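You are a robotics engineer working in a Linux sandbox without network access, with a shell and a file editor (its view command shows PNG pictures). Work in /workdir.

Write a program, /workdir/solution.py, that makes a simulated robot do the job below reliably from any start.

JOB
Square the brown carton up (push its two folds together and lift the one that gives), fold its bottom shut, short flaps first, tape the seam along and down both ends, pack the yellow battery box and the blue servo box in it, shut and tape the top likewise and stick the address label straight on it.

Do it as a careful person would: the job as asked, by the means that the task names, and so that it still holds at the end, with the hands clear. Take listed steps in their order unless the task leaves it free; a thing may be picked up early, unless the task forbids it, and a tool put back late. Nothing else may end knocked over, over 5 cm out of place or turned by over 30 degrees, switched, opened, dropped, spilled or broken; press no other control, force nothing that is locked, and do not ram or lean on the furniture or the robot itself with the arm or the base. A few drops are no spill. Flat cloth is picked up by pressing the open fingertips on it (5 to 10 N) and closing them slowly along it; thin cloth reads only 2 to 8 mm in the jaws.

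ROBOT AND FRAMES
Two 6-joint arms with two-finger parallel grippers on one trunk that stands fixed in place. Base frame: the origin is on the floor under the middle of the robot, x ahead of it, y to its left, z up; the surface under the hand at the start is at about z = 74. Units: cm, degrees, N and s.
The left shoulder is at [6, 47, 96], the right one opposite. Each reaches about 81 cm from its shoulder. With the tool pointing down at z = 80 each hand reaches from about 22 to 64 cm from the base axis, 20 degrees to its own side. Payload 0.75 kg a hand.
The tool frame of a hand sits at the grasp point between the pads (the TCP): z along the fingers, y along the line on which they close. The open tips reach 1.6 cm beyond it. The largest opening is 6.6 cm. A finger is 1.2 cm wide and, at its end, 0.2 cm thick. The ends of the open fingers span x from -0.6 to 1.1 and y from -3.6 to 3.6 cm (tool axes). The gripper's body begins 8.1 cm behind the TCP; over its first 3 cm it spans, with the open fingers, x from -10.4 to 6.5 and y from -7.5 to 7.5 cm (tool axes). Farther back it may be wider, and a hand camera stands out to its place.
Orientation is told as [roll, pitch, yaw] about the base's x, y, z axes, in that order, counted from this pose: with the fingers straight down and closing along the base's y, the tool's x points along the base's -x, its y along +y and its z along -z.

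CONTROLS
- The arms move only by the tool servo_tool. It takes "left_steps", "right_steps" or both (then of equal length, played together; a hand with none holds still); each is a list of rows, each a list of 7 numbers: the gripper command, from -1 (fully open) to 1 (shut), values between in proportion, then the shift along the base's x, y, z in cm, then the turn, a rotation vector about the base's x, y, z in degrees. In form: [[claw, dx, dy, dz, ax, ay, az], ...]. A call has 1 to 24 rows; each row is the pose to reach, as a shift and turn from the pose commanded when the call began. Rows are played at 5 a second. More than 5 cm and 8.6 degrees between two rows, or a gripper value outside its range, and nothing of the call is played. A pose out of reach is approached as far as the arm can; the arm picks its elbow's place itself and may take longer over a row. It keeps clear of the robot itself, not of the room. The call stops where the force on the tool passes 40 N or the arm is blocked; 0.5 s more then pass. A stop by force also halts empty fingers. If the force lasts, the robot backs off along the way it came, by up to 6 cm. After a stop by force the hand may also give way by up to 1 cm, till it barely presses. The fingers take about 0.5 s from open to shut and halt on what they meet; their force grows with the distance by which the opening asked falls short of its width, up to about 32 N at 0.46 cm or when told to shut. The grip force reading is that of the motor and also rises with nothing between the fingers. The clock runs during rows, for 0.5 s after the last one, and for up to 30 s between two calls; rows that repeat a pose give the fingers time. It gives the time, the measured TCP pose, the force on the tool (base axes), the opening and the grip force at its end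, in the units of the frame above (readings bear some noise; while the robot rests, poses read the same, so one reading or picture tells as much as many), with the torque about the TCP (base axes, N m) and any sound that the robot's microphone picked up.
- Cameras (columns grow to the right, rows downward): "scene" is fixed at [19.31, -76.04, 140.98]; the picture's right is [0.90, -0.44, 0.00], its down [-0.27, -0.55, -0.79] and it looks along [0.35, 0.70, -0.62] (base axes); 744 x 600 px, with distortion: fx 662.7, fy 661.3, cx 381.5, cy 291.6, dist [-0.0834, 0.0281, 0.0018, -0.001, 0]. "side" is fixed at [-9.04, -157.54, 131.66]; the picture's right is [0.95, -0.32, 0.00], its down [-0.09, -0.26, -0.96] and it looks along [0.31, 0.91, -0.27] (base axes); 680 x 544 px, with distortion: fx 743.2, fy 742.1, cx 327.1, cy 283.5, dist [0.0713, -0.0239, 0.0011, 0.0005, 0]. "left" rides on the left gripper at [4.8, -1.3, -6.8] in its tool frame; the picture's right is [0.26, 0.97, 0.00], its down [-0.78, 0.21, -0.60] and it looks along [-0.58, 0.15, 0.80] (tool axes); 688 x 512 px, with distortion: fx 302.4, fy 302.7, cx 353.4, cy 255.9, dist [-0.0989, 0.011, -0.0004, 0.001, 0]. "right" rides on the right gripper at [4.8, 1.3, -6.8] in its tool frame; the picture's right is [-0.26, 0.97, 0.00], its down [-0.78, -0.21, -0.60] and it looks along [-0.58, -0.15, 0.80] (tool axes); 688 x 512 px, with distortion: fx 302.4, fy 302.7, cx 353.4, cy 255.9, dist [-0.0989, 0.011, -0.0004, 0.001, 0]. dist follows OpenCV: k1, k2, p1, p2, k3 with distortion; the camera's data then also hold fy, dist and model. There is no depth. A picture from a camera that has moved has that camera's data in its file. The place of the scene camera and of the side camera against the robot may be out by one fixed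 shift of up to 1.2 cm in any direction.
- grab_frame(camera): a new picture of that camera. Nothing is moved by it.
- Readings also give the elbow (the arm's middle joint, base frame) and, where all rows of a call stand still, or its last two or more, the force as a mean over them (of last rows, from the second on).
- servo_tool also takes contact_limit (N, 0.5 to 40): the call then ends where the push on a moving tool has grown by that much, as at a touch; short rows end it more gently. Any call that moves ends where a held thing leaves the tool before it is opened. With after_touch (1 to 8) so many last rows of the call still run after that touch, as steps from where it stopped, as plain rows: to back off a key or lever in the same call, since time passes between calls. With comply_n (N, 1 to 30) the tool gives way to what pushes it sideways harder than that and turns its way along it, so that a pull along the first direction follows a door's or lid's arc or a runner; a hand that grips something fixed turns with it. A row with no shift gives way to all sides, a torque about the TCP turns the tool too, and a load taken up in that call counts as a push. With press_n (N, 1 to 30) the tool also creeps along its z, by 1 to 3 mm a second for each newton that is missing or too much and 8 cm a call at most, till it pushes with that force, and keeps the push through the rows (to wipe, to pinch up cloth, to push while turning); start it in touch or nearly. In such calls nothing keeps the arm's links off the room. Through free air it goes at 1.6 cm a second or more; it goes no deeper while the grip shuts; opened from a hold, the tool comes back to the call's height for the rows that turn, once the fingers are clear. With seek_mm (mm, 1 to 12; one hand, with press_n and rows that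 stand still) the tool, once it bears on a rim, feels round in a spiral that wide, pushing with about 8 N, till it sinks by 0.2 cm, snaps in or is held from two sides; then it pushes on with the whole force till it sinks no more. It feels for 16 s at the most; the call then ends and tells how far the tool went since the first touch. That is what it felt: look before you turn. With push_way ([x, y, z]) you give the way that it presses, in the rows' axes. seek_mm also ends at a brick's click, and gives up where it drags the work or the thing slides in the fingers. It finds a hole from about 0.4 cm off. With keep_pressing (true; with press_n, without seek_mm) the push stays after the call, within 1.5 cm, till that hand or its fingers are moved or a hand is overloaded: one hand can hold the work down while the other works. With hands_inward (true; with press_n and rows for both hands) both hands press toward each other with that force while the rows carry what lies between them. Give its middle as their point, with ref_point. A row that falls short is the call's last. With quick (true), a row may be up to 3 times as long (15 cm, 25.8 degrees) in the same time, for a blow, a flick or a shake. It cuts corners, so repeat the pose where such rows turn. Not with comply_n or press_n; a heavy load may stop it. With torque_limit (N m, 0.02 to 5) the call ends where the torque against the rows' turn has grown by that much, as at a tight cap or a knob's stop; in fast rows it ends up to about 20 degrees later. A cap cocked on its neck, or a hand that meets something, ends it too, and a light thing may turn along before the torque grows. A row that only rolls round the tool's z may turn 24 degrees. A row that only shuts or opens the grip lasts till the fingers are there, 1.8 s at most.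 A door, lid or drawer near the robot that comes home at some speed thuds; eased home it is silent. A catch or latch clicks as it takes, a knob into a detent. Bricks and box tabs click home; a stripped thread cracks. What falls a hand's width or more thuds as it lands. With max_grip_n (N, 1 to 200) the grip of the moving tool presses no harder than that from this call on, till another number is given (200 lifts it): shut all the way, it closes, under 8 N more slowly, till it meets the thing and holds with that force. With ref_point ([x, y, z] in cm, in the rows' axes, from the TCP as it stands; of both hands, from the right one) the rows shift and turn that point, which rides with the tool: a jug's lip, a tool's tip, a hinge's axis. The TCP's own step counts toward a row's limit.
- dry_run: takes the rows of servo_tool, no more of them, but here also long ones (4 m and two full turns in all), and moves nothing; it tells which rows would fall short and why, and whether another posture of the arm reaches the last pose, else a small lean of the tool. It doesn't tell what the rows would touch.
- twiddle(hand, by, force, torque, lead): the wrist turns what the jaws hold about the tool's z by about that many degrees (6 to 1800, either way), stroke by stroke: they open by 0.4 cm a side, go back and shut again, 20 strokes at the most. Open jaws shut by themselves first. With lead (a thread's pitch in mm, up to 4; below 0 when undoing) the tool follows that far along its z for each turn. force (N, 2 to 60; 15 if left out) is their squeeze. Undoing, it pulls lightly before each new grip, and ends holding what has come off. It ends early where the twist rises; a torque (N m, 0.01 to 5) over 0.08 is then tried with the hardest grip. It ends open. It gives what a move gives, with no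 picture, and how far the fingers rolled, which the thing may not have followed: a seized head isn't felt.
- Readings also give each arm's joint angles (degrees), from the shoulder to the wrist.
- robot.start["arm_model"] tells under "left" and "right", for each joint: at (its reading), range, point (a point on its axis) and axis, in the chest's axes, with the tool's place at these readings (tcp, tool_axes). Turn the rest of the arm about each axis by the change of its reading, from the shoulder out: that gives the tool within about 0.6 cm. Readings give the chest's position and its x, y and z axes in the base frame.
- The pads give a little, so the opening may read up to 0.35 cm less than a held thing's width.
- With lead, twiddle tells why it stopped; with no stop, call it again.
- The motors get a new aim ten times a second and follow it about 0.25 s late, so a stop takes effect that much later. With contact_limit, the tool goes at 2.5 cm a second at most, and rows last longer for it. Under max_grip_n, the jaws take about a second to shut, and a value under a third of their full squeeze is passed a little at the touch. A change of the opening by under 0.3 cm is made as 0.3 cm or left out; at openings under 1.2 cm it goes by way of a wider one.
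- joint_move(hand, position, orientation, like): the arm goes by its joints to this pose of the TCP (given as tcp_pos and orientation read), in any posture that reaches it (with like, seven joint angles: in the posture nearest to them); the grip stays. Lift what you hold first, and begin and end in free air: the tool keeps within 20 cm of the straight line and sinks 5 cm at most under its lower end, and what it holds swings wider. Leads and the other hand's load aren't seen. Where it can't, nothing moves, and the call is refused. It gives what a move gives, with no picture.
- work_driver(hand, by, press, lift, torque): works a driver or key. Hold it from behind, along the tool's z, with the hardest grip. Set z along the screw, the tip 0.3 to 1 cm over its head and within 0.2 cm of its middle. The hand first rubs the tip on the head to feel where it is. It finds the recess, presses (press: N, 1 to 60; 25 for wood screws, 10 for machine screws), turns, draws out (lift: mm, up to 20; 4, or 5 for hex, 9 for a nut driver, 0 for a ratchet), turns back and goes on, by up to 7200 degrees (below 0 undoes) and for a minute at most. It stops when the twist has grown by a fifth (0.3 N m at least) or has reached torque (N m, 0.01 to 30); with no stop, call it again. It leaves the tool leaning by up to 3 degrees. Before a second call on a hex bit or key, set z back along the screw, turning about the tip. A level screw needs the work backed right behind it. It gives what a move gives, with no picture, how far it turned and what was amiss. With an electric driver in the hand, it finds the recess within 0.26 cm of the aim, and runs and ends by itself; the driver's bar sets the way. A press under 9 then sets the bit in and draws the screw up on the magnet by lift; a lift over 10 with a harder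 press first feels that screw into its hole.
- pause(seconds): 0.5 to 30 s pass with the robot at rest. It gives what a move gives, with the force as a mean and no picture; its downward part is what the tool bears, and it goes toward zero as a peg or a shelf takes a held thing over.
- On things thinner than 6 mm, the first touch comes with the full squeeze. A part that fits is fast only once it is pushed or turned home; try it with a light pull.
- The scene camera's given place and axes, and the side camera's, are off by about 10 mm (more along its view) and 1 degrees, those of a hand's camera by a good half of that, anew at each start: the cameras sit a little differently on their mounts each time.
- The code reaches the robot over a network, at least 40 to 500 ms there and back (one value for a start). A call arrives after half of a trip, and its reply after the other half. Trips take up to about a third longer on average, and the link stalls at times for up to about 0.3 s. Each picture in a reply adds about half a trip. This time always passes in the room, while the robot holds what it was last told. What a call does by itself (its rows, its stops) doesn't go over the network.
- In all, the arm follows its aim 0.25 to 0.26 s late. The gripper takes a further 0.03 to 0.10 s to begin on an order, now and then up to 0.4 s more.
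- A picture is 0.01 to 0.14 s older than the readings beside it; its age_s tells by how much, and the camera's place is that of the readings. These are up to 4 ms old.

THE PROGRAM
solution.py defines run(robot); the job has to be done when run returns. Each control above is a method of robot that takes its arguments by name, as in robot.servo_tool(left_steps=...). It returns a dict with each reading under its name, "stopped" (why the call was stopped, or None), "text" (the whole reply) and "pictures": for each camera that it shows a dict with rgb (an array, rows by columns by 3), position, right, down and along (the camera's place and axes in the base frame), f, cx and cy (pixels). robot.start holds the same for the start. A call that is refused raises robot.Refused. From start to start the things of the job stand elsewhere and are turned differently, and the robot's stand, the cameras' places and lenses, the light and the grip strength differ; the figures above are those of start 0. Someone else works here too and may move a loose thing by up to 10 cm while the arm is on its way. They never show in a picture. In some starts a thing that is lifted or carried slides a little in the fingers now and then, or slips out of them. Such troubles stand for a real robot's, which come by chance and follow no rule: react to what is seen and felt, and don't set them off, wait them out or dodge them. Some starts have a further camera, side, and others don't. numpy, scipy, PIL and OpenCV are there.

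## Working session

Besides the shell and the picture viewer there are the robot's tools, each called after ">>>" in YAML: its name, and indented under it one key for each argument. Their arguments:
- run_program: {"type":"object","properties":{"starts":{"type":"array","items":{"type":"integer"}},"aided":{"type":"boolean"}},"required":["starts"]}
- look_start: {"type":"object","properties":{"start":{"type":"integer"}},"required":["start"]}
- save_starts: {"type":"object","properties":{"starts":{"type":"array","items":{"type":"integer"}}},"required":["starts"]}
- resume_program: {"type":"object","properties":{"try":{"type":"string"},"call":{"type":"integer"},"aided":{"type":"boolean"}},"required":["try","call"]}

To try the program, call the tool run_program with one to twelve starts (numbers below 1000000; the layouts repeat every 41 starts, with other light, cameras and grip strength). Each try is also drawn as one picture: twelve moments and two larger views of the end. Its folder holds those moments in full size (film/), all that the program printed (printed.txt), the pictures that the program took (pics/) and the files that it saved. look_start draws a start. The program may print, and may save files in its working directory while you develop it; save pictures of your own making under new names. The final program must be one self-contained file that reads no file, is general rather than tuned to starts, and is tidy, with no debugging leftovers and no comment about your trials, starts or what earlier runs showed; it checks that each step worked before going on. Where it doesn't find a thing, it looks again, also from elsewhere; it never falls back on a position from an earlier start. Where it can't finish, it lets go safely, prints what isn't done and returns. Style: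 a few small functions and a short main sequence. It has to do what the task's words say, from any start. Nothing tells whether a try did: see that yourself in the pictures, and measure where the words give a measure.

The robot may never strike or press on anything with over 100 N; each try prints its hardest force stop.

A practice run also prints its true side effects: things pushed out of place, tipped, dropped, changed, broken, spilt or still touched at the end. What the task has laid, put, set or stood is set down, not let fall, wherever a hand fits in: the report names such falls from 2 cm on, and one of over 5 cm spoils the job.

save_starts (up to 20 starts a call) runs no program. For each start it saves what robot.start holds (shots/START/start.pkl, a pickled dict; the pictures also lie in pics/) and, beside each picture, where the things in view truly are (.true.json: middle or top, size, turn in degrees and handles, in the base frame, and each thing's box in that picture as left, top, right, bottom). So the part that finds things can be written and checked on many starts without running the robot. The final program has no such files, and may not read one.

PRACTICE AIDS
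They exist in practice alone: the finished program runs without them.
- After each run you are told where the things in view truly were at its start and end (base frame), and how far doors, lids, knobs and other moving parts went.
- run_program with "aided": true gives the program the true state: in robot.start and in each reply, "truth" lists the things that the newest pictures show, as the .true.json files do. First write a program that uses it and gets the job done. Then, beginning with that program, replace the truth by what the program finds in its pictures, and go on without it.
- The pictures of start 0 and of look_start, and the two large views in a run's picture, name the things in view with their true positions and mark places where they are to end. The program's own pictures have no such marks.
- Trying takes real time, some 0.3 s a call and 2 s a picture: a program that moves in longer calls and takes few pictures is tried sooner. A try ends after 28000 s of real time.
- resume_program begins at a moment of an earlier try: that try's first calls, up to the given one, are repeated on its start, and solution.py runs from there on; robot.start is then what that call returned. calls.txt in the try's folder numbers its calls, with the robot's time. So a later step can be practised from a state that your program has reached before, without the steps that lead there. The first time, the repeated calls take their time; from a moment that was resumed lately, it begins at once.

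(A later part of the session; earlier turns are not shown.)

```bash
cd /workdir && echo 146; awk '/== 11/{f=1} /== 12/{f=0} f' runs/115_start146/log.txt | grep -E 'aim\(-|heard|tape|standing|seat' | sed -E 's/ q\(.*C\(/ C(/' | cut -c1-170 | awk '/aim\(-1[1-9]/{f=1} /tape/{print; f=0} f' | head -34; ls runs/115_start146/*leg-1*
```

```text
146
[828]  aim(-11.0 -0.0 -0.8) hand(-9.9 0.5 0.7) true(-9.7 -0.1 0.8) rot(3 -3 1) F(1 -6 3) w 2.17 C(-0.0 0.1) 0 90 90 90 90
[830]  aim(-12.5 -0.0 0.7) hand(-12.2 -0.4 1.1) true(-12.4 -0.3 1.1) rot(4 -1 0) F(1 -2 -9) w 2.17 C(-0.0 0.1) 0 90 90 90 90
[832]  aim(-13.5 -0.0 0.7) hand(-13.3 -0.3 0.8) true(-13.4 -0.1 0.8) rot(5 -1 0) F(4 -8 -6) w 2.17 C(-0.0 0.1) 0 90 90 90 90
[834]  aim(-14.0 -0.0 0.7) hand(-13.7 -0.3 0.9) true(-13.9 -0.2 0.8) rot(5 -1 -0) F(6 -6 -4) w 2.17 C(-0.0 0.1) 0 90 90 90 90
[836]  aim(-14.0 -0.0 0.5) hand(-13.5 -0.3 0.6) true(-13.8 -0.1 0.3) rot(5 -0 -1) F(7 -6 -3) w 2.17 C(-0.0 0.1) 0 90 90 90 90
[838]  aim(-14.0 0.4 -1.2) hand(-13.7 0.3 -1.1) true(-13.9 0.5 -1.4) rot(5 -0 -1) F(4 -6 -2) w 2.17 C(-0.0 0.1) 0 90 90 90 90
[840]  aim(-11.5 0.8 -1.5) hand(-11.2 0.6 -1.5) true(-11.7 0.8 -2.2) rot(5 -0 -2) F(-6 8 -8) w 2.2 C(-0.0 0.1) 0 90 90 90 90
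[842]  aim(-9.6 0.8 -1.5) hand(-9.9 0.9 -1.7) true(-11.9 -0.0 -3.7) rot(11 -5 -7) F(-8 7 -7) w 2.33 C(-0.0 0.1) 0 90 90 90 90
[844]  aim(-9.0 0.8 -1.5) hand(-9.4 0.9 -1.8) true(-12.0 -1.2 -4.1) rot(16 -10 -8) F(-9 8 -9) w 2.39 C(-0.0 0.1) 0 90 90 90 90
[846]  aim(-8.4 0.8 -2.0) hand(-8.9 0.9 -2.1) true(-11.8 -1.4 -4.7) rot(16 -11 -9) F(-6 2 -1) w 2.45 C(-0.0 0.1) 0 90 90 90 90
[848]  aim(-8.4 0.8 -3.6) hand(-8.8 1.0 -3.6) true(-11.9 -1.4 -6.4) rot(16 -11 -9) F(-5 1 -0) w 2.45 C(-0.0 0.1) 0 90 90 90 90
[850]  aim(-14.0 -0.0 -3.6) hand(-13.5 -0.1 -3.3) true(-15.9 -2.5 -5.6) rot(16 -11 -7) F(7 -6 -2) w 2.33 C(-0.0 0.1) 0 90 90 90 90
[852]  aim(-17.5 -0.0 -1.0) hand(-16.7 -0.2 -0.9) true(-18.0 0.1 -2.1) rot(11 -1 -4) F(1 0 -10) w 2.23 C(-0.0 0.1) 0 90 90 90 90
    ![853]  heard: snap
[854]  aim(-17.5 -0.0 5.0) hand(-17.2 -0.3 5.0) true(-18.9 0.1 4.2) rot(10 -1 -4) F(-2 0 -8) w 2.2 C(-0.0 0.1) 0 90 90 90 90
[856]  aim(-5.0 -20.0 8.0) hand(-4.8 -20.2 8.3) true(-6.6 -19.8 8.1) rot(10 -1 -5) F(-0 2 -9) w 2.2 C(-0.0 0.1) 0 90 90 90 90
   standing [ 36.48 -12.1  -20.41  92.85  90.   100.41  90.    98.5 ] 0.98
   tape [0.86 0.88 0.87 0.73 0.   0.01 0.74 0.76 0.78 0.79 0.8  0.8  0.8  0.8  0.8  0.8  0.8  0.8  0.8  0.79 0.8  0.73 0.7  0.68 0.7  0.72 0.7 ] [np.float64(8.0), np.floa
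the tape does not run along the seam and down both ends
FAILED at ['1656 shut_and_tape']
[979]  aim(-11.0 0.0 -0.8) hand(-9.8 0.5 0.7) true(-8.4 -0.2 0.8) rot(1 -2 4) F(3 -4 2) w 2.2 C(-0.0 0.1) 0 90 90 90 90
[981]  aim(-12.5 0.0 0.7) hand(-12.1 -0.1 1.2) true(-11.9 -0.1 0.9) rot(1 -0 0) F(1 -3 -9) w 2.17 C(-0.0 0.1) 0 90 90 90 90
[983]  aim(-13.5 0.0 0.7) hand(-13.1 -0.2 0.8) true(-13.0 0.0 0.5) rot(3 0 0) F(4 -8 -6) w 2.17 C(-0.0 0.1) 0 90 90 90 90
[985]  aim(-14.0 0.0 0.7) hand(-13.7 -0.0 0.8) true(-13.8 -0.0 0.4) rot(3 -0 -1) F(6 -8 -4) w 2.17 C(-0.0 0.1) 0 90 90 90 90
[987]  aim(-14.0 0.0 0.5) hand(-13.5 -0.0 0.6) true(-13.3 0.1 0.3) rot(3 0 -0) F(6 -8 -2) w 2.17 C(-0.0 0.1) 0 90 90 90 90
[989]  aim(-14.0 0.4 -1.2) hand(-13.7 0.5 -1.2) true(-13.6 0.7 -1.6) rot(3 0 -1) F(3 -6 -2) w 2.17 C(-0.0 0.1) 0 90 90 90 90
[991]  aim(-11.5 0.8 -1.5) hand(-11.3 0.9 -1.7) true(-11.7 1.0 -2.6) rot(3 -0 -3) F(-9 8 -8) w 2.2 C(-0.0 0.1) 0 90 90 90 90
[993]  aim(-9.6 0.8 -1.5) hand(-10.1 1.1 -1.9) true(-11.9 -0.0 -4.1) rot(11 -6 -7) F(-9 7 -8) w 2.33 C(-0.0 0.1) 0 90 90 90 90
[995]  aim(-9.0 0.8 -1.5) hand(-9.5 1.1 -2.0) true(-11.8 -0.8 -4.6) rot(13 -9 -9) F(-9 7 -8) w 2.42 C(-0.0 0.1) 0 90 90 90 90
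[997]  aim(-8.4 0.8 -2.0) hand(-8.9 1.3 -2.2) true(-11.9 -1.4 -5.2) rot(15 -12 -10) F(-5 1 -2) w 2.51 C(-0.0 0.1) 0 90 90 90 90
[999]  aim(-8.4 0.8 -3.6) hand(-8.8 1.3 -3.8) true(-12.0 -1.3 -6.9) rot(15 -12 -10) F(-5 1 -0) w 2.51 C(-0.0 0.1) 0 90 90 90 90
[1001]  aim(-14.0 0.0 -3.6) hand(-13.5 -0.1 -3.4) true(-15.3 -2.2 -5.7) rot(12 -9 -7) F(7 -6 -2) w 2.33 C(-0.0 0.1) 0 90 90 90 90
[1003]  aim(-17.5 0.0 -1.0) hand(-16.8 -0.0 -1.2) true(-17.9 -0.2 -2.7) rot(8 -2 -5) F(0 -1 -9) w 2.23 C(-0.0 0.1) 0 90 90 90 90
[1005]  aim(-17.5 0.0 5.0) hand(-17.2 -0.1 4.9) true(-18.6 -0.1 3.9) rot(8 -1 -4) F(-1 -1 -9) w 2.2 C(-0.0 0.1) 0 90 90 90 90
runs/115_start146/1043_leg-1.png
runs/115_start146/1190_leg-1.png
runs/115_start146/537_leg-1.png
runs/115_start146/891_leg-1.png
```

```bash
cd /workdir && ls && wc -l src/*.py && cat b.sh && cat e.py
```

```text
b.sh
ba.py
ba2.py
ba3.py
cam.py
crop.py
dev.py
e.py
e_flip.py
fit.py
gun.py
k2.py
k3.py
kin.py
l.sh
lay.py
lay2.py
lib.py
m.sh
mock.py
mont.py
o.py
off.py
old
pick_survey.py
pics
rep.py
runs
s.py
shots
solution.py
src
start0
summ.py
t.py
t10.py
t2.py
t3.py
t4.py
t5.py
t6.py
t7.py
t8.py
t9.py
tp.py
v
   376 src/a_base.py
   215 src/b_sight.py
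   115 src/c_fit.py
   106 src/d_things.py
   218 src/e_clear.py
   195 src/f_square.py
   293 src/g_flaps.py
   138 src/h_tape.py
   130 src/i_pack.py
   113 src/j_label.py
    48 src/k_main.py
   137 src/z_dev.py
  2084 total
#!/bin/bash
cd /workdir; cat src/[a-y]_*.py src/z_dev.py "$@" > solution.py; python3 -c "import solution"
def run(robot):
    main(robot, last=14, tries=3)
```

```bash
cd /workdir && cat src/a_base.py
```

```text
"""Sets up a flat carton, tapes its bottom, packs two boxes, tapes its top and sticks the label on.

Lengths are in cm, angles in degrees. A hand's pose is the point between its fingertips and its tool axes.
"""
import contextlib
import functools
import itertools

import cv2
import numpy as np
from scipy import ndimage
from scipy.optimize import least_squares
from scipy.spatial.transform import Rotation

X, Y, UP = np.eye(3)
DOWN = np.diag([-1.0, 1.0, -1.0])       # tool axes with the fingers straight down
FLIP = np.diag([-1.0, -1.0, 1.0])       # half a roll of the hand
OPEN, SHUT = 6.6, 0.0                   # openings of the fingers
TABLE = 74.0
TIP = 1.6                               # from the TCP to the fingertips
FRICTION = np.array([0.17, 0.38, 0.45, 0.15, 0.3, 0.15])    # by how much each joint trails its command, unloaded
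SAG = np.array([0, 1.6, -0.2, 0, 0, 0])                     # and by how much it hangs below it
JOINT_MIN = np.array([-175, -104, 16, -175, -105, -175])
JOINT_MAX = np.array([175, 70, 178, 175, 126, 175])
FINGER = np.array([[-0.6, 0, 0], [1.1, 0, 0], [-0.6, 0.3, 0], [1.1, 0.3, 0],       # from its inner face
                   [3.2, 0, -7], [-3.2, 0, -7], [3.2, 1.9, -7], [-3.2, 1.9, -7]])
PALM = np.array([[x, y, z] for x, half, z in ((1.5, 7.5, -9.7), (-1.5, 7.5, -9.7), (6.5, 2.5, -8.2), (-10.4, 2.1, -11),
                                              (-7, 2.1, -9.7), (0, 3, -21)) for y in (-half, 0, half)])


class Trouble(Exception):
    """A step did not work."""


# ---------------------------------------------------------------- geometry

def unit(v):
    v = np.asarray(v, float)
    return v / np.linalg.norm(v)


def spin(vector):
    """The rotation matrix of a rotation vector."""
    return cv2.Rodrigues(np.radians(np.asarray(vector, float)))[0]


def turn(axis, angle):
    return spin(unit(axis) * angle)


def rotvec(R):
    return np.degrees(Rotation.from_matrix(R).as_rotvec())


def wrap(angle, period=360):
    return (angle + period / 2) % period - period / 2


def heading(angle):
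    return turn(UP, angle) @ X


def bearing(v):
    return np.degrees(np.arctan2(v[1], v[0]))


def point(xy, z):
    return np.array([xy[0], xy[1], z], float)


def tool(z, y):
    """Tool axes with the fingers along z, closing along y."""
    z = unit(z)
    y = unit(np.asarray(y, float) - z * np.dot(y, z))
    return np.column_stack([np.cross(y, z), y, z])


def slant(way, dip):
    """Tool axes with the fingers pointing that way and dipped below the level, the camera underneath."""
    return tool(cos(dip) * unit(way) - sin(dip) * UP, np.cross(UP, way))


def hand_points(p, R, opening=OPEN):
    """Points on the outside of a hand."""
    finger = np.concatenate([a + np.linspace(0, 1, 6)[:, None] * (b - a)
                             for a, b in zip(FINGER[[1, 0, 3, 2]], FINGER[4:])]) + opening / 2 * Y
    return p + np.concatenate([finger, finger * [1, -1, 1], PALM]) @ R.T


def extent(R, opening, way):
    """How far the fingertips stand out that way from the point between them."""
    tips = FINGER[:4] + opening / 2 * Y
    return (np.concatenate([tips, tips * [1, -1, 1]]) @ R.T @ way).max()


def cos(angle):
    return np.cos(np.radians(angle))


def sin(angle):
    return np.sin(np.radians(angle))


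class Frame:
    """A place on the table, with the axes u (its heading) and v (to the left of that)."""

    def __init__(self, pose):
        self.pose = np.array(pose, float)
        self.u, self.v = heading(pose[2]), heading(pose[2] + 90)

    def at(self, u, v, height):
        return point(self.pose, TABLE + height) + u * self.u + v * self.v

    def local(self, points):
        return (points - self.at(0, 0, 0)) @ np.column_stack([self.u, self.v, UP])


# ---------------------------------------------------------------- the arms

class Arm:
    """One arm: its kinematics, where it truly is (p, R), and where it was last sent (aim, aim_R)."""

    def __init__(self, side):
        self.side = side
        self.mirror = np.array([1, 1, 1, 1, 1, 1] if side == 'right' else [-1, 1, 1, -1, 1, -1])
        self.shoulder = np.array([6, -47 * self.mirror[0], 96.0])
        self.offset = np.zeros(6)       # true joint angles less the readings
        self.mount = np.zeros(6)        # shift and turn of the hand camera on its mount
        self.grip = OPEN
        self.busy = False               # holding the carton down

    def forward(self, q):
        a = q * self.mirror
        upper = spin(a[0] * UP) @ spin(a[1] * Y)
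        fore = upper @ spin(a[2] * Y)
        R = fore @ spin(a[3] * UP) @ spin(a[4] * Y) @ spin(a[5] * UP)
        return self.shoulder + upper @ [5.95, 0, 30] + 30 * fore[:, 2] + (20 + TIP) * R[:, 2], R

    def joints(self, p, R, near=None):
        """The joint angles for a pose, or None beyond reach."""
        w = p - (20 + TIP) * R[:, 2] - self.shoulder
        waist, r, upper = bearing(w), np.hypot(w[0], w[1]), np.hypot(5.95, 30)
        c = (w @ w - upper ** 2 - 900) / (60 * upper)
        if abs(c) > 1:
            return None
        bend, crank = np.arccos(c), np.arctan2(5.95, 30)
        lift = np.degrees(np.arctan2(r, w[2]) - np.arctan2(30 * np.sin(bend), upper + 30 * np.cos(bend)) - crank)
        elbow = np.degrees(bend + crank)
        M = (spin(waist * UP) @ spin((lift + elbow) * Y)).T @ R
        pitch = np.degrees(np.arccos(np.clip(M[2, 2], -1, 1)))
        q = np.array([waist, lift, elbow, bearing(M[:, 2]), pitch, bearing(M[2] * [-1, 1, 1])])
        both = [wrap(q) * self.mirror, wrap(q + [0, 0, 0, 180, -2 * pitch, 180]) * self.mirror]
        return both[0] if near is None else near + min(wrap(np.array(both) - near), key=lambda d: np.abs(d).sum())

    def slack(self, p, R):
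        """How far the nearest joint is from its end at this pose; below 0 it is out of reach."""
        q = self.joints(p, R)
        return -99.0 if q is None else min(np.min(q - JOINT_MIN), np.min(JOINT_MAX - q))

    def ease(self, poses, q=None):
        """How far the joints keep from their ends, and the wrist from locking straight, on a way through the poses."""
        least = 99
        for p, R, *_ in poses:
            q = self.joints(p, R, q)
            if q is None:
                return -99
            least = min(least, *(q - JOINT_MIN), *(JOINT_MAX - q), abs(q[4]) - 8)
        return least

    def easier(self, p, R):
        """These tool axes or the same rolled half a turn, whichever twists the wrist less."""
        return min(R, R @ FLIP, key=lambda axes: 999 if self.slack(p, axes) < -90 else abs(self.joints(p, axes)[5]))

    def arc(self, end, n):
        """Joint angles that turn evenly to the end ones, with the arm raised where the hand would swing low."""
        t, start = np.linspace(0, 1, n + 1)[:, None], self.q + self.offset
        for rise in range(0, 25, 3):
            angles = start + t * (end - start) - rise * np.sin(np.pi * t) * np.eye(6)[1]
            lowest = np.array([hand_points(*self.forward(q))[:, 2].min() for q in angles])
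            if lowest.min() > min(lowest[0], lowest[-1], 100) - 0.7:
                break
        return angles[1:]

    def true_pose(self, q, p, R, offset):
        """Where a pose that is read at these joint angles truly is."""
        (p0, R0), (p1, R1) = self.forward(q), self.forward(q + offset)
        return p + p1 - p0, R1 @ R0.T @ R

    def read(self, reply):
        r = {k[len(self.side) + 1:]: v for k, v in reply.items() if k.startswith(self.side + '_')}
        R = Rotation.from_euler('xyz', r['orientation'], degrees=True).as_matrix() @ DOWN
        self.q = np.delete(np.array(r['joint angles'], float), 2)
        self.reading = (self.q, np.array(r['tcp_pos']) + TIP * R[:, 2], R)
        self.p, self.R = self.true_pose(*self.reading, self.offset)
        self.force = np.array(r.get('mean force', r['force']), float)
        self.width = r['width']

    def rest(self):
        """After a stop, aim and command are where the hand is."""
        self.aim, self.aim_R = self.p, self.R
        self.told, self.told_R = self.reading[1:]
        self.last, self.lead = self.q + self.offset, np.zeros(6)

    def trim(self):
        """In free air, the next move makes up for what the hand misses its aim by."""
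        self.told = self.told + self.p - self.aim
        self.told_R = self.R @ self.aim_R.T @ self.told_R
        self.last = self.q + self.offset

    def commands(self, path, lead):
        """What to tell the arm for a path: less the joints' offsets and sag, and ahead by what friction holds back."""
        out = []
        for p, R, grip in path:
            q = self.joints(p, R, self.last)
            if q is None:
                raise Trouble(f'the {self.side} hand cannot reach {np.round(p)}')
            if lead:
                band = FRICTION + 0.52 * (sin(q[1] + 11) + sin(q[1] + q[2])) * np.eye(6)[1]
                self.lead = np.clip(self.lead + 8 * band * (q - self.last), -band, band)
            out.append((*self.forward(q - self.offset - SAG + self.lead), grip))
            self.last = q
        return out

    def rows(self, commands):
        """Rows for servo_tool, counted from what the arm was last told."""
        tcp, R0 = self.told - TIP * self.told_R[:, 2], self.told_R
        self.told, self.told_R = commands[-1][:2]
        return [[float(v) for v in (1 - 2 * grip / OPEN, *(p - TIP * R[:, 2] - tcp), *rotvec(R @ R0.T))]
                for p, R, grip in commands]


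def interpolate(starts, goals, step, sweep):
    """For each arm, evenly spaced poses from its start through its goals; the arms pass their goals together."""
    paths, now = {arm: [] for arm in goals}, starts
    for k in range(max(map(len, goals.values()))):
        to = {}
        for arm, stops in goals.items():
            stop = tuple(stops[min(k, len(stops) - 1)]) + (None,) * 3
            to[arm] = [old if new is None else new for old, new in zip(now[arm], stop)]
        turns = {arm: rotvec(to[arm][1] @ now[arm][1].T) for arm in goals}
        need = max(max(np.linalg.norm(to[arm][0] - now[arm][0]) / step, np.linalg.norm(turns[arm]) / sweep)
                   for arm in goals)
        for t in np.linspace(0, 1, max(1, int(np.ceil(need - 1e-6))) + 1)[1:]:
            for arm in goals:
                (p, R, _), (p1, _, grip) = now[arm], to[arm]
                paths[arm].append((p + t * (p1 - p), spin(t * turns[arm]) @ R, grip))
        now = to
    return paths


class Bot:
    """Moves both arms, in true coordinates."""

    def __init__(self, robot):
        self.robot = robot
        self.places, self.parking = {}, {}      # where things were last seen, and where they are out of the way
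        self.corner, self.flaps = 2, np.zeros(4)    # the angles of the carton's corners and of its upper flaps
        self.rim = None                         # how high the carton's rim is, once it stands
        self.taped = False                      # whether tape holds its upper flaps
        self.heard = ''
        self.L, self.R = self.arms = Arm('left'), Arm('right')
        self.note(robot.start)
        for arm in self.arms:
            arm.rest()

    def note(self, reply):
        self.reply = reply
        self.heard += ''.join(line for line in reply['text'].splitlines() if line.startswith('heard'))
        for arm in self.arms:
            arm.read(reply)

    def pause(self, seconds=0.5):
        self.note(self.robot.pause(seconds=seconds))

    def play(self, paths, free=False, lead=True, **options):
        """Plays a path for each arm. Gives the reason of a stop, or None."""
        feels = 'press_n' in options
        commands = {arm: arm.commands(path, lead and not feels) for arm, path in paths.items()}
        commands = interpolate({arm: (arm.told, arm.told_R, arm.grip) for arm in paths}, commands, 4.5, 8)
        for arm, path in paths.items():
            arm.aim, arm.aim_R, arm.grip = path[-1]
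        for i in range(0, max(map(len, commands.values())), 24):
            rows = {arm.side + '_steps': arm.rows(c[i:i + 24]) for arm, c in commands.items()}
            self.note(self.robot.servo_tool(**rows, **options))
            why = self.reply['stopped'] or ('out of reach' if 'out of reach' in self.reply['text'] else None)
            if why or feels:
                for arm in paths:
                    arm.rest()
            if why:
                return why
        if free:
            for arm in paths:
                arm.trim()
        return None

    def go(self, goals, step=2.5, sweep=5.5, **options):
        """Straight moves through goals = {arm: [(p, R, grip), ...]}; what is None or left out stays."""
        starts = {arm: (arm.aim, arm.aim_R, arm.grip) for arm in goals}
        return self.play(interpolate(starts, goals, step, sweep), **options)

    def move(self, arm, p=None, R=None, grip=None, **options):
        return self.go({arm: [(p, R, grip)]}, **options)

    def check(self, why):
        if why:
            raise Trouble(f'a move was cut short ({why})')

    def travel(self, goals, like=None):
        """A move through free air to goals = {arm: (p, R, grip)}, in the usual posture or one like those angles."""
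        ends = {arm: arm.joints(p, R, like) for arm, (p, R, _) in goals.items()}
        if any(q is None for q in ends.values()):
            raise Trouble('a pose is out of reach')
        for arm, q in ends.items():
            if q[4] * (arm.q + arm.offset)[4] < 0:
                self.bend_wrist(arm, q)
        n = int(max(np.abs(q - arm.q) @ [1.5, 1.5, 1.2, 0.7, 0.7, 0.7] for arm, q in ends.items()) / 6) + 3
        self.check(self.play({arm: [(*arm.forward(q), goals[arm][2]) for q in arm.arc(ends[arm], n)] for arm in goals},
                             free=True))

    def bend_wrist(self, arm, end):
        """Goes toward these joint angles till the wrist is bent their way; the straight wrist is passed by joints."""
        angles = arm.arc(end, 30)
        bend = angles[:, 4] * np.sign(end[4])
        if bend[0] < -10:
            self.check(self.play({arm: [(*arm.forward(q), arm.grip) for q in angles[bend < -10]]}))
        q = angles[bend >= min(10, bend[-1])][0] - arm.offset
        p, R = arm.forward(q)
        self.note(self.robot.joint_move(hand=arm.side, position=(p - TIP * R[:, 2]).tolist(),
                                        orientation=Rotation.from_matrix(R @ DOWN).as_euler('xyz', degrees=True).tolist(),
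                                        like=np.insert(q, 2, 0).tolist()))
        print('   hop', q, arm.q, self.reply['text'][:80].replace('\n', ' '))  #DEV
        arm.rest()
        arm.told, arm.told_R = p, R

    def reach(self, goals, **options):
        """A straight move through free air that ends exactly at its goals."""
        self.check(self.go(goals, free=True, **options))
        for _ in range(2):
            off = [arm for arm in goals if np.linalg.norm(arm.aim - arm.p) > 0.2]
            if off:
                self.check(self.go({arm: [()] for arm in off}, free=True))

    def bear(self, arm, force, way=-UP, most=4.0):
        """The hand goes on along the way until it pushes with that force."""
        gone = 0
        while gone == 0 or force + arm.force @ way > 0.5:
            step = np.clip((force + arm.force @ way) / 20, 0.25, 0.7)
            gone += step
            if gone > most:
                raise Trouble('the hand meets nothing to press on')
            self.check(self.move(arm, arm.aim + step * way, step=0.5))

    def land(self, arm, p, most=1.3):
        """The hand comes down by small steps till it meets what is expected at p. Gives how much higher that was."""
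        self.reach({arm: [(p + 1.6 * UP,), (p + 0.9 * UP,)]}, step=1)
        free = arm.force[2]
        for height in np.arange(0.5, -most, -0.22):
            if self.move(arm, p + height * UP) or arm.p[2] - arm.aim[2] > 0.5 or arm.force[2] > max(free, 0) + 12:
                break
        print('   landed', arm.side, (arm.p - p)[2].round(2), 'aim', round(height, 2), 'F', free, arm.force[2])  #DEV
        return (arm.p - p) * UP

    def feel(self, arm, p):
        """The hand lands at p and lifts off again. Gives how much higher than p it has landed."""
        higher = self.land(arm, p)
        self.reach({arm: [(p + higher + 0.9 * UP,)]}, step=0.7)
        return higher

    def grip(self, arm, opening, force=200):
        """Moves only the fingers; what slides between them on the way does not end that. Gives their opening."""
        for _ in range(10):
            why = self.play({arm: [(arm.aim, arm.aim_R, opening)] * 6}, max_grip_n=force)
            if 'held thing' not in (why or ''):
                break
        self.check(why)
        return arm.width
```

```bash
cd /workdir && cat src/b_sight.py src/c_fit.py
```

```text
# ---------------------------------------------------------------- the hand cameras

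CAMERA = np.array([4.8, 1.3, -8.4])         # the right hand's, from the fingertips; the left one's is mirrored
SIGHT = np.array([-0.38, -0.12, 0.92])      # the way in which it sees past the fingers best
ASIDE = {'left': [28, 42, 104], 'right': [30, -56, 102]}
SURVEY = {      # joint angles from which the cameras see the table with the wrists set very differently
    'left': [[7, -19, 140, 74, 40, 104], [9, 10, 93, 35, 96, -12], [40, 30, 74, 41, 89, 1],
             [32, 40, 48, 45, 94, 100], [59, 5, 93, -1, 56, 101], [47, 33, 54, -10, 79, -99],
             [70, 10, 110, -69, 42, -112]],
    'right': [[-35, -19, 136, 63, 68, 84], [-17, 10, 107, 55, 80, 95], [35, -10, 137, 79, 39, 18],
              [31, 29, 72, 31, 90, 14], [40, 31, 53, -17, 99, -110], [54, 30, 75, -52, 93, -121],
              [41, -29, 139, -56, 66, -53]]}


class View:
    """A picture from a hand camera: projects points and casts rays in the base frame."""

    def __init__(self, picture, arm):
        self.arm, self.reading, self.width = arm, arm.reading, arm.width
        self.rgb = np.ascontiguousarray(picture['rgb'])
        self.K = np.array([[picture['f'], 0, picture['cx']], [0, picture.get('fy', picture['f']), picture['cy']],
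                           [0, 0, 1.0]])
        self.dist = np.array(picture.get('dist', np.zeros(5)), float)
        u, _, vt = np.linalg.svd(np.column_stack([picture['right'], picture['down'], picture['along']]))
        _, p, R = arm.reading
        self.in_hand = R.T @ (picture['position'] - p), R.T @ u @ vt
        self.place()

    def place(self):
        """Puts the camera where the arm's calibration says it is."""
        p, R = self.hand = self.arm.true_pose(*self.reading, self.arm.offset)
        self.p = p + R @ (self.in_hand[0] + self.arm.mount[:3])
        self.R = R @ spin(self.arm.mount[3:]) @ self.in_hand[1]
        self.cache = {}

    def project(self, points):
        c = (points - self.p) @ self.R
        x, y = (np.clip(c[..., k] / np.maximum(c[..., 2], 1e-3), -1.7, 1.7) for k in (0, 1))
        k1, k2, p1, p2, k3 = self.dist
        r2 = np.minimum(x * x + y * y, 3.0)
        k = 1 + r2 * (k1 + r2 * (k2 + r2 * k3))
        bent = x * k + 2 * p1 * x * y + p2 * (r2 + 2 * x * x), y * k + p1 * (r2 + 2 * y * y) + 2 * p2 * x * y
        return np.stack(bent, -1) * self.K[[0, 1], [0, 1]] + self.K[:2, 2]

    def rays(self, pixels):
        """In the camera's axes."""
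        flat = cv2.undistortPointsIter(np.reshape(pixels, (-1, 1, 2)).astype(float), self.K, self.dist, None, None,
                                       (cv2.TERM_CRITERIA_COUNT, 25, 0))[:, 0]
        return np.column_stack([flat, np.ones(len(flat))])

    def sample(self, image, points):
        """The image's values where the points are seen; zero outside the picture."""
        pixels = self.project(points).astype(np.float32)
        rows = pixels.reshape(-1, pixels.shape[-2], 2)
        values = np.concatenate([cv2.remap(image, part, None, cv2.INTER_LINEAR)
                                 for part in np.array_split(rows, len(rows) // 30000 + 1)])
        return values.reshape(pixels.shape[:-1] + image.shape[2:])

    def clear(self):
        """A mask of the picture without its rim and the hand's own fingers."""
        if 'clear' not in self.cache:
            mask = np.ones(self.rgb.shape[:2], np.float32)
            for side in (-1, 1):
                outline = (FINGER + self.width / 2 * Y) * [1, side, 1]
                pixels = self.project(self.hand[0] + outline @ self.hand[1].T)
                pixels = np.concatenate([pixels, pixels[-4:] + [side * 150, 400], pixels[-4:] + [0, 400]])
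                cv2.fillConvexPoly(mask, cv2.convexHull(pixels.astype(np.int32)), 0)
            self.cache['clear'] = cv2.erode(mask, np.ones((11, 11)), borderValue=0)
        return self.cache['clear']

    def sees(self, points):
        return self.sample(self.clear(), points) > 0.99

    def edges(self, blur):
        if blur not in self.cache:
            self.cache[blur] = edge_field(self.rgb, self.clear(), blur)
        return self.cache[blur]


def grid(low, high, z, per_cm):
    """Level points in rows of y and columns of x."""
    x, y = np.meshgrid(*(np.arange(a, b, 1 / per_cm) for a, b in zip(low, high)))
    return np.stack([x, y, np.full_like(x, z)], -1)


def table_features(view):
    """Places, rays and descriptors of the features in a view, found as if seen from straight above."""
    low, per_cm = np.array([18, -60]), 11
    points = grid(low, [72, 32], TABLE, per_cm)
    steep = np.linalg.norm(points - view.p, axis=-1) < 1.8 * (view.p[2] - TABLE)
    mask = cv2.erode((view.sees(points) & steep).astype(np.uint8), np.ones((7, 7)))
    image = view.sample(view.rgb[..., 2] // 2 + view.rgb[..., 1] // 2, points)
    found, descriptors = cv2.SIFT_create(contrastThreshold=0.006).detectAndCompute(image, mask)
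    best = np.argsort([-f.response for f in found])[:2500]
    places = np.array([point(low + np.array(found[k].pt) / per_cm - 0.25 / per_cm, TABLE) for k in best])
    return places, view.rays(view.project(places)), descriptors[best]


def matched_rays(views):
    """For features that look alike in two views: the views' numbers, the rays, and whether they fit a plane."""
    features, out = [table_features(v) for v in views], []
    for (i, a), (j, b) in itertools.combinations(enumerate(features), 2):
        pairs = np.array([(m.queryIdx, m.trainIdx) for m, other in cv2.BFMatcher().knnMatch(a[2], b[2], k=2)
                          if m.distance < 0.85 * other.distance], int).reshape(-1, 2)
        pairs = pairs[np.linalg.norm(a[0][pairs[:, 0]] - b[0][pairs[:, 1]], axis=1) < 10]
        if len(pairs) >= 10:
            good = cv2.findHomography(a[0][pairs[:, 0], :2], b[0][pairs[:, 1], :2], cv2.RANSAC, 0.3)[1].ravel()
            out += [(i, j, a[1][m], b[1][n], bool(g) and good.sum() >= 12) for (m, n), g in zip(pairs, good)]
    return [np.array(column) for column in zip(*out)]


def calibrate(arms, views):
    """Finds the joints' offsets and the cameras' mounts at which all views agree. Gives what is left of the error."""
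    first, second, first_ray, second_ray, use = matched_rays(views)
    spread = np.tile([1, 0.25, 0.25, 3, 3, 3, 0.7, 0.7, 0.9, 0.5, 0.5, 0.5], 2)

    def meeting(x):
        """How far each two rays miss each other, how high over the table they meet, and at what angle."""
        for arm, part in zip(arms, x.reshape(2, 2, 6)):
            arm.offset, arm.mount = part
        for v in views:
            v.place()
        places, axes = np.array([v.p for v in views]), np.array([v.R for v in views])
        ways = [np.einsum('nij,nj->ni', axes[k], ray) for k, ray in ((first, first_ray), (second, second_ray))]
        slopes = [w[:, :2] / w[:, 2:] for w in ways]
        hits = [places[k, :2] + s * (TABLE - places[k, 2:]) for k, s in zip((first, second), slopes)]
        gap, parallax = hits[0] - hits[1], slopes[0] - slopes[1]
        angle = np.linalg.norm(parallax, axis=1)
        return ((gap[:, 0] * parallax[:, 1] - gap[:, 1] * parallax[:, 0]) / angle,
                -(gap * parallax).sum(1) / angle ** 2, angle)

    def errors(x, noise, use, level):
        miss, height, angle = meeting(x)
        e = np.concatenate([miss[use], (height * angle)[level]]) / noise
        return np.concatenate([np.sign(e) * np.sqrt(np.log1p(e * e)) * 0.5, x / spread])

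    x, level = np.zeros(24), np.zeros_like(use)
    for noise in (1.0, 0.2, 0.1, 0.07, 0.07):
        x = least_squares(errors, x, args=(noise, use, level), x_scale=spread, max_nfev=10).x
        miss, height, angle = meeting(x)
        if noise < 1:
            use = (np.abs(miss) < 0.3) & (height > -1.5) & (height < 12)
            heights = np.arange(-1.5, 1.5, 0.02)
            density = np.exp(-((height[use & (angle > 0.3), None] - heights) / 0.15) ** 2).sum(0)
            peaks = (density == ndimage.maximum_filter1d(density, 31)) & (density > 0.35 * density.max())
            level = use & (np.abs(height - heights[peaks][0]) < 0.2 + 0.05 / angle) & (angle > 0.2)
    print('CAL', use.sum(), level.sum(), np.bincount(np.r_[first[use], second[use]]), np.median(np.abs(miss[use])).round(3), heights[peaks], '\n', x.reshape(2, 12))  #DEV
    return np.median(np.abs(miss[use]))


def photo(bot, arm):
    return View(bot.robot.grab_frame(camera=arm.side)['pictures'][arm.side], arm)


def look(bot, arm, target, distance, *sights):
    """Pictures of the target from that distance, looking about along each sight. The hand starts high and empty."""
    views, mirror = [], np.array([1, arm.mirror[0], 1])
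    for sight in sights or [-UP]:
        options = []
        for lean, roll in itertools.product((0, 0.2, 0.4, 0.7), range(0, 360, 20)):
            way = unit(unit(sight) + lean * heading(bearing(target - arm.shoulder)))
            R = turn(way, roll) @ tool(way, Y) @ tool(SIGHT * mirror, Y).T
            p = target - distance * way - R @ (CAMERA * mirror)
            q, hand = arm.joints(p, R), hand_points(p, R)
            free = np.all((hand[:, 0] < 60) & ((hand[:, 0] > 20) | (hand[:, 2] > 93)))
            if free and arm.slack(p, R) > 6 and q[4] > 15 and abs(q[3]) < 100:
                options.append((np.abs(q - arm.q).sum() + 500 * lean, p, R))
        if options:
            _, p, R = min(options, key=lambda o: o[0])
            bot.travel({arm: (p, R, OPEN)})
            bot.pause()
            views.append(photo(bot, arm))
    if not views:
        raise Trouble('there is no place to look from')
    keep('look', views)  #DEV
    return views


def rise(bot, *arms, height=95):
    """The hands go up: straight, or with the fingers turning down where the wrist would lock on that way."""
    for arm in arms:
        p, R = point(arm.aim, max(arm.aim[2], height)), arm.aim_R
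        while np.linalg.norm(p - (20 + TIP) * R[:, 2] - arm.shoulder) > 60.2:
            p = p - 0.5 * heading(bearing(p - arm.shoulder))
        if arm.ease([(stop, R) for stop in np.linspace(arm.aim, p, 12)], arm.q) > 0 or R[2, 2] < -0.9:
            bot.check(bot.move(arm, p, free=True))
        else:
            bot.travel({arm: (p, spin(45 * np.cross(R[:, 2], -UP)) @ R, arm.grip)})


def stand_aside(bot, *arms):
    """The hands rise and go to the sides."""
    rise(bot, *arms)
    bot.travel({arm: (np.array(ASIDE[arm.side], float), DOWN, OPEN) for arm in arms})


def survey(bot):
    """Looks over the table with both hands, and calibrates them on what they see."""
    views = []
    stand_aside(bot, *bot.arms)
    for arm in bot.arms:
        for q in SURVEY[arm.side]:
            bot.travel({arm: (*arm.forward(np.array(q, float)), OPEN)})
            bot.pause()
            views.append(photo(bot, arm))
        stand_aside(bot, arm)
    keep('survey', views)  #DEV
    if calibrate(bot.arms, views) > 0.1:
        raise Trouble('the hand cameras do not agree')
    for arm in bot.arms:
        arm.read(bot.reply)
        arm.rest()
    return views


# ---------------------------------------------------------------- fitting shapes to pictures

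def edge_field(rgb, clear, blur):
    """Where a picture has edges and which way they run: the cosine and sine of twice their normal's angle."""
    image = cv2.GaussianBlur(np.log(rgb.astype(np.float32) + 15), (0, 0), 0.8)
    dy, dx = np.gradient(image, axis=(0, 1))
    energy = cv2.GaussianBlur((dx * dx + dy * dy).mean(2), (0, 0), 1.6) + 0.009 ** 2
    field = np.stack([(dx * dx - dy * dy).mean(2), (2 * dx * dy).mean(2)], -1) * (clear / energy)[..., None]
    return cv2.GaussianBlur(field, (0, 0), blur) * np.float32(np.sqrt(1 + blur ** 2 / 2))


def hidden(eye, points, faces):
    """Which points the faces (parallelograms) hide from the eye."""
    a, b = faces[:, 1] - faces[:, 0], faces[:, 3] - faces[:, 0]
    frames = np.linalg.inv(np.stack([a, b, np.cross(a, b) / np.linalg.norm(np.cross(a, b), axis=1)[:, None]], -1))
    e = np.einsum('fij,fj->fi', frames, eye - faces[:, 0])
    p = np.einsum('fij,nfj->nfi', frames, points[:, None] - faces[:, 0])
    t = e[:, 2] / (e[:, 2] - p[..., 2] + 1e-9)
    hit = e[:, :2] + t[..., None] * (p[..., :2] - e[:, :2])
    return ((t > 0) & (t < 0.998) & (hit > 0).all(-1) & (hit < 1).all(-1)).any(1)


def agreement(views, shape, guess, spacing):
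    """Gives a function that scores many poses near the guess by how well the shape's edges lie on the views' edges,
    and the number of places at which it compares them."""
    faces = shape(guess[None])[0]
    ends = np.roll(faces, -1, 1).reshape(-1, 3)
    counts = np.round(np.linalg.norm(ends - faces.reshape(-1, 3), axis=1) / spacing).astype(int)
    edge = np.repeat(np.arange(len(counts)), counts)
    part = np.concatenate([(np.arange(n) + 0.5) / max(n, 1) for n in counts])[:, None]

    def marks(x):
        faces = shape(x)
        a, b = (f.reshape(len(x), -1, 3)[:, edge] for f in (faces, np.roll(faces, -1, 2)))
        return (a + part * (b - a)).astype(np.float32), (b - a).astype(np.float32)

    points = marks(guess[None])[0][0]
    shown = [v.sees(points) & ~hidden(v.p, points, faces) for v in views]

    def score(x, blur):
        if len(x) > 1000:
            return np.concatenate([score(x[i:i + 1000], blur) for i in range(0, len(x), 1000)])
        points, ways = marks(x)
        total = np.zeros(len(x))
        for v, seen in zip(views, shown):
            if seen.any():
                here = v.project(points[:, seen])
                dx, dy = np.moveaxis(v.project(points[:, seen] + 0.02 * ways[:, seen]) - here, -1, 0)
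                field = cv2.remap(v.edges(blur), here.astype(np.float32), None, cv2.INTER_LINEAR)
                total += ((field[..., 0] * (dy * dy - dx * dx) - field[..., 1] * 2 * dx * dy)
                          / (dx * dx + dy * dy + 1e-9)).sum(1)
        return total / max(np.sum(shown), 20)

    return score, np.sum(shown)


def fit(views, shape, guess, spread, tries=1200, spacing=1.5):
    """The pose near the guess at which the shape fits the views best, and how well it fits."""
    random, guess, spread = np.random.default_rng(0), np.array(guess, float), np.array(spread, float)
    crowd = guess + spread * random.normal(size=(tries, len(guess)))
    for blur, rounds in ((5, 5), (2, 6), (0.6, 6)):
        score = agreement(views, shape, crowd[:20].mean(0) if blur < 5 else guess, spacing)[0]
        for _ in range(rounds):
            crowd = crowd[np.argsort(-score(crowd, blur))[:40]]
            a, b, c = crowd[random.integers(0, 40, (3, 200))]
            steps = spread * random.normal(size=a.shape) * (random.random(a.shape) < 0.4) * 0.1 * blur
            crowd = np.concatenate([crowd, a + 0.6 * (b - c) + steps * random.random((200, 1))])
    scores = score(crowd, 0.6)
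    return crowd[scores.argmax()], scores.max()


def placed(faces, x):
    """Faces put on the table at the places and turns x[:, :3]."""
    c, s = (f(np.radians(x[:, 2]))[:, None, None] for f in (np.cos, np.sin))
    along, across, up = np.moveaxis(faces + np.zeros((len(x), 1, 1, 1)), -1, 0)
    return np.stack([x[:, 0, None, None] + c * along - s * across, x[:, 1, None, None] + s * along + c * across,
                     TABLE + up], -1)


def face(corner, a, b):
    corner, a, b = np.broadcast_arrays(corner, a, b)
    return np.stack([corner, corner + a, corner + a + b, corner + b], -2)


def block(size, middle=(0, 0), foot=0.0):
    """The top and the sides of a block."""
    a, b, c = np.diag(size)
    low = point(middle, foot) - (a + b) / 2
    return np.array([face(low + c, a, b), face(low, a, c), face(low + b, a, c), face(low, b, c), face(low + a, b, c)])


def mosaic(views, images, points):
    """The views' images at the points, blended so that the steepest views count most."""
    weights = np.array([v.sees(points) * ((v.p[2] - points[..., 2]) / np.linalg.norm(points - v.p, axis=-1)) ** 4
                        for v in views])
    values = np.array([v.sample(image, points) for v, image in zip(views, images)])
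    return np.einsum('vij,vij...->ij...', weights / (weights.sum(0) + 0.02), values)


class Plan:
    """The table from straight above, pieced together from views at one height; shapes are fitted to it roughly."""
    low, high, per_cm, p = np.array([16, -86]), np.array([76, 38]), 4, np.array([45, 0, 1e4])

    def __init__(self, views, height):
        points = grid(self.low, self.high, TABLE + height, self.per_cm)
        rgb = mosaic(views, [cv2.GaussianBlur(v.rgb, (0, 0), 1) for v in views], points)
        self.edges = functools.cache(lambda blur: edge_field(rgb, 1.0, blur).astype(np.float32))

    def project(self, points):
        return (points[..., :2] - self.low) * self.per_cm

    def sees(self, points):
        return np.ones(points.shape[:-1], bool)
```

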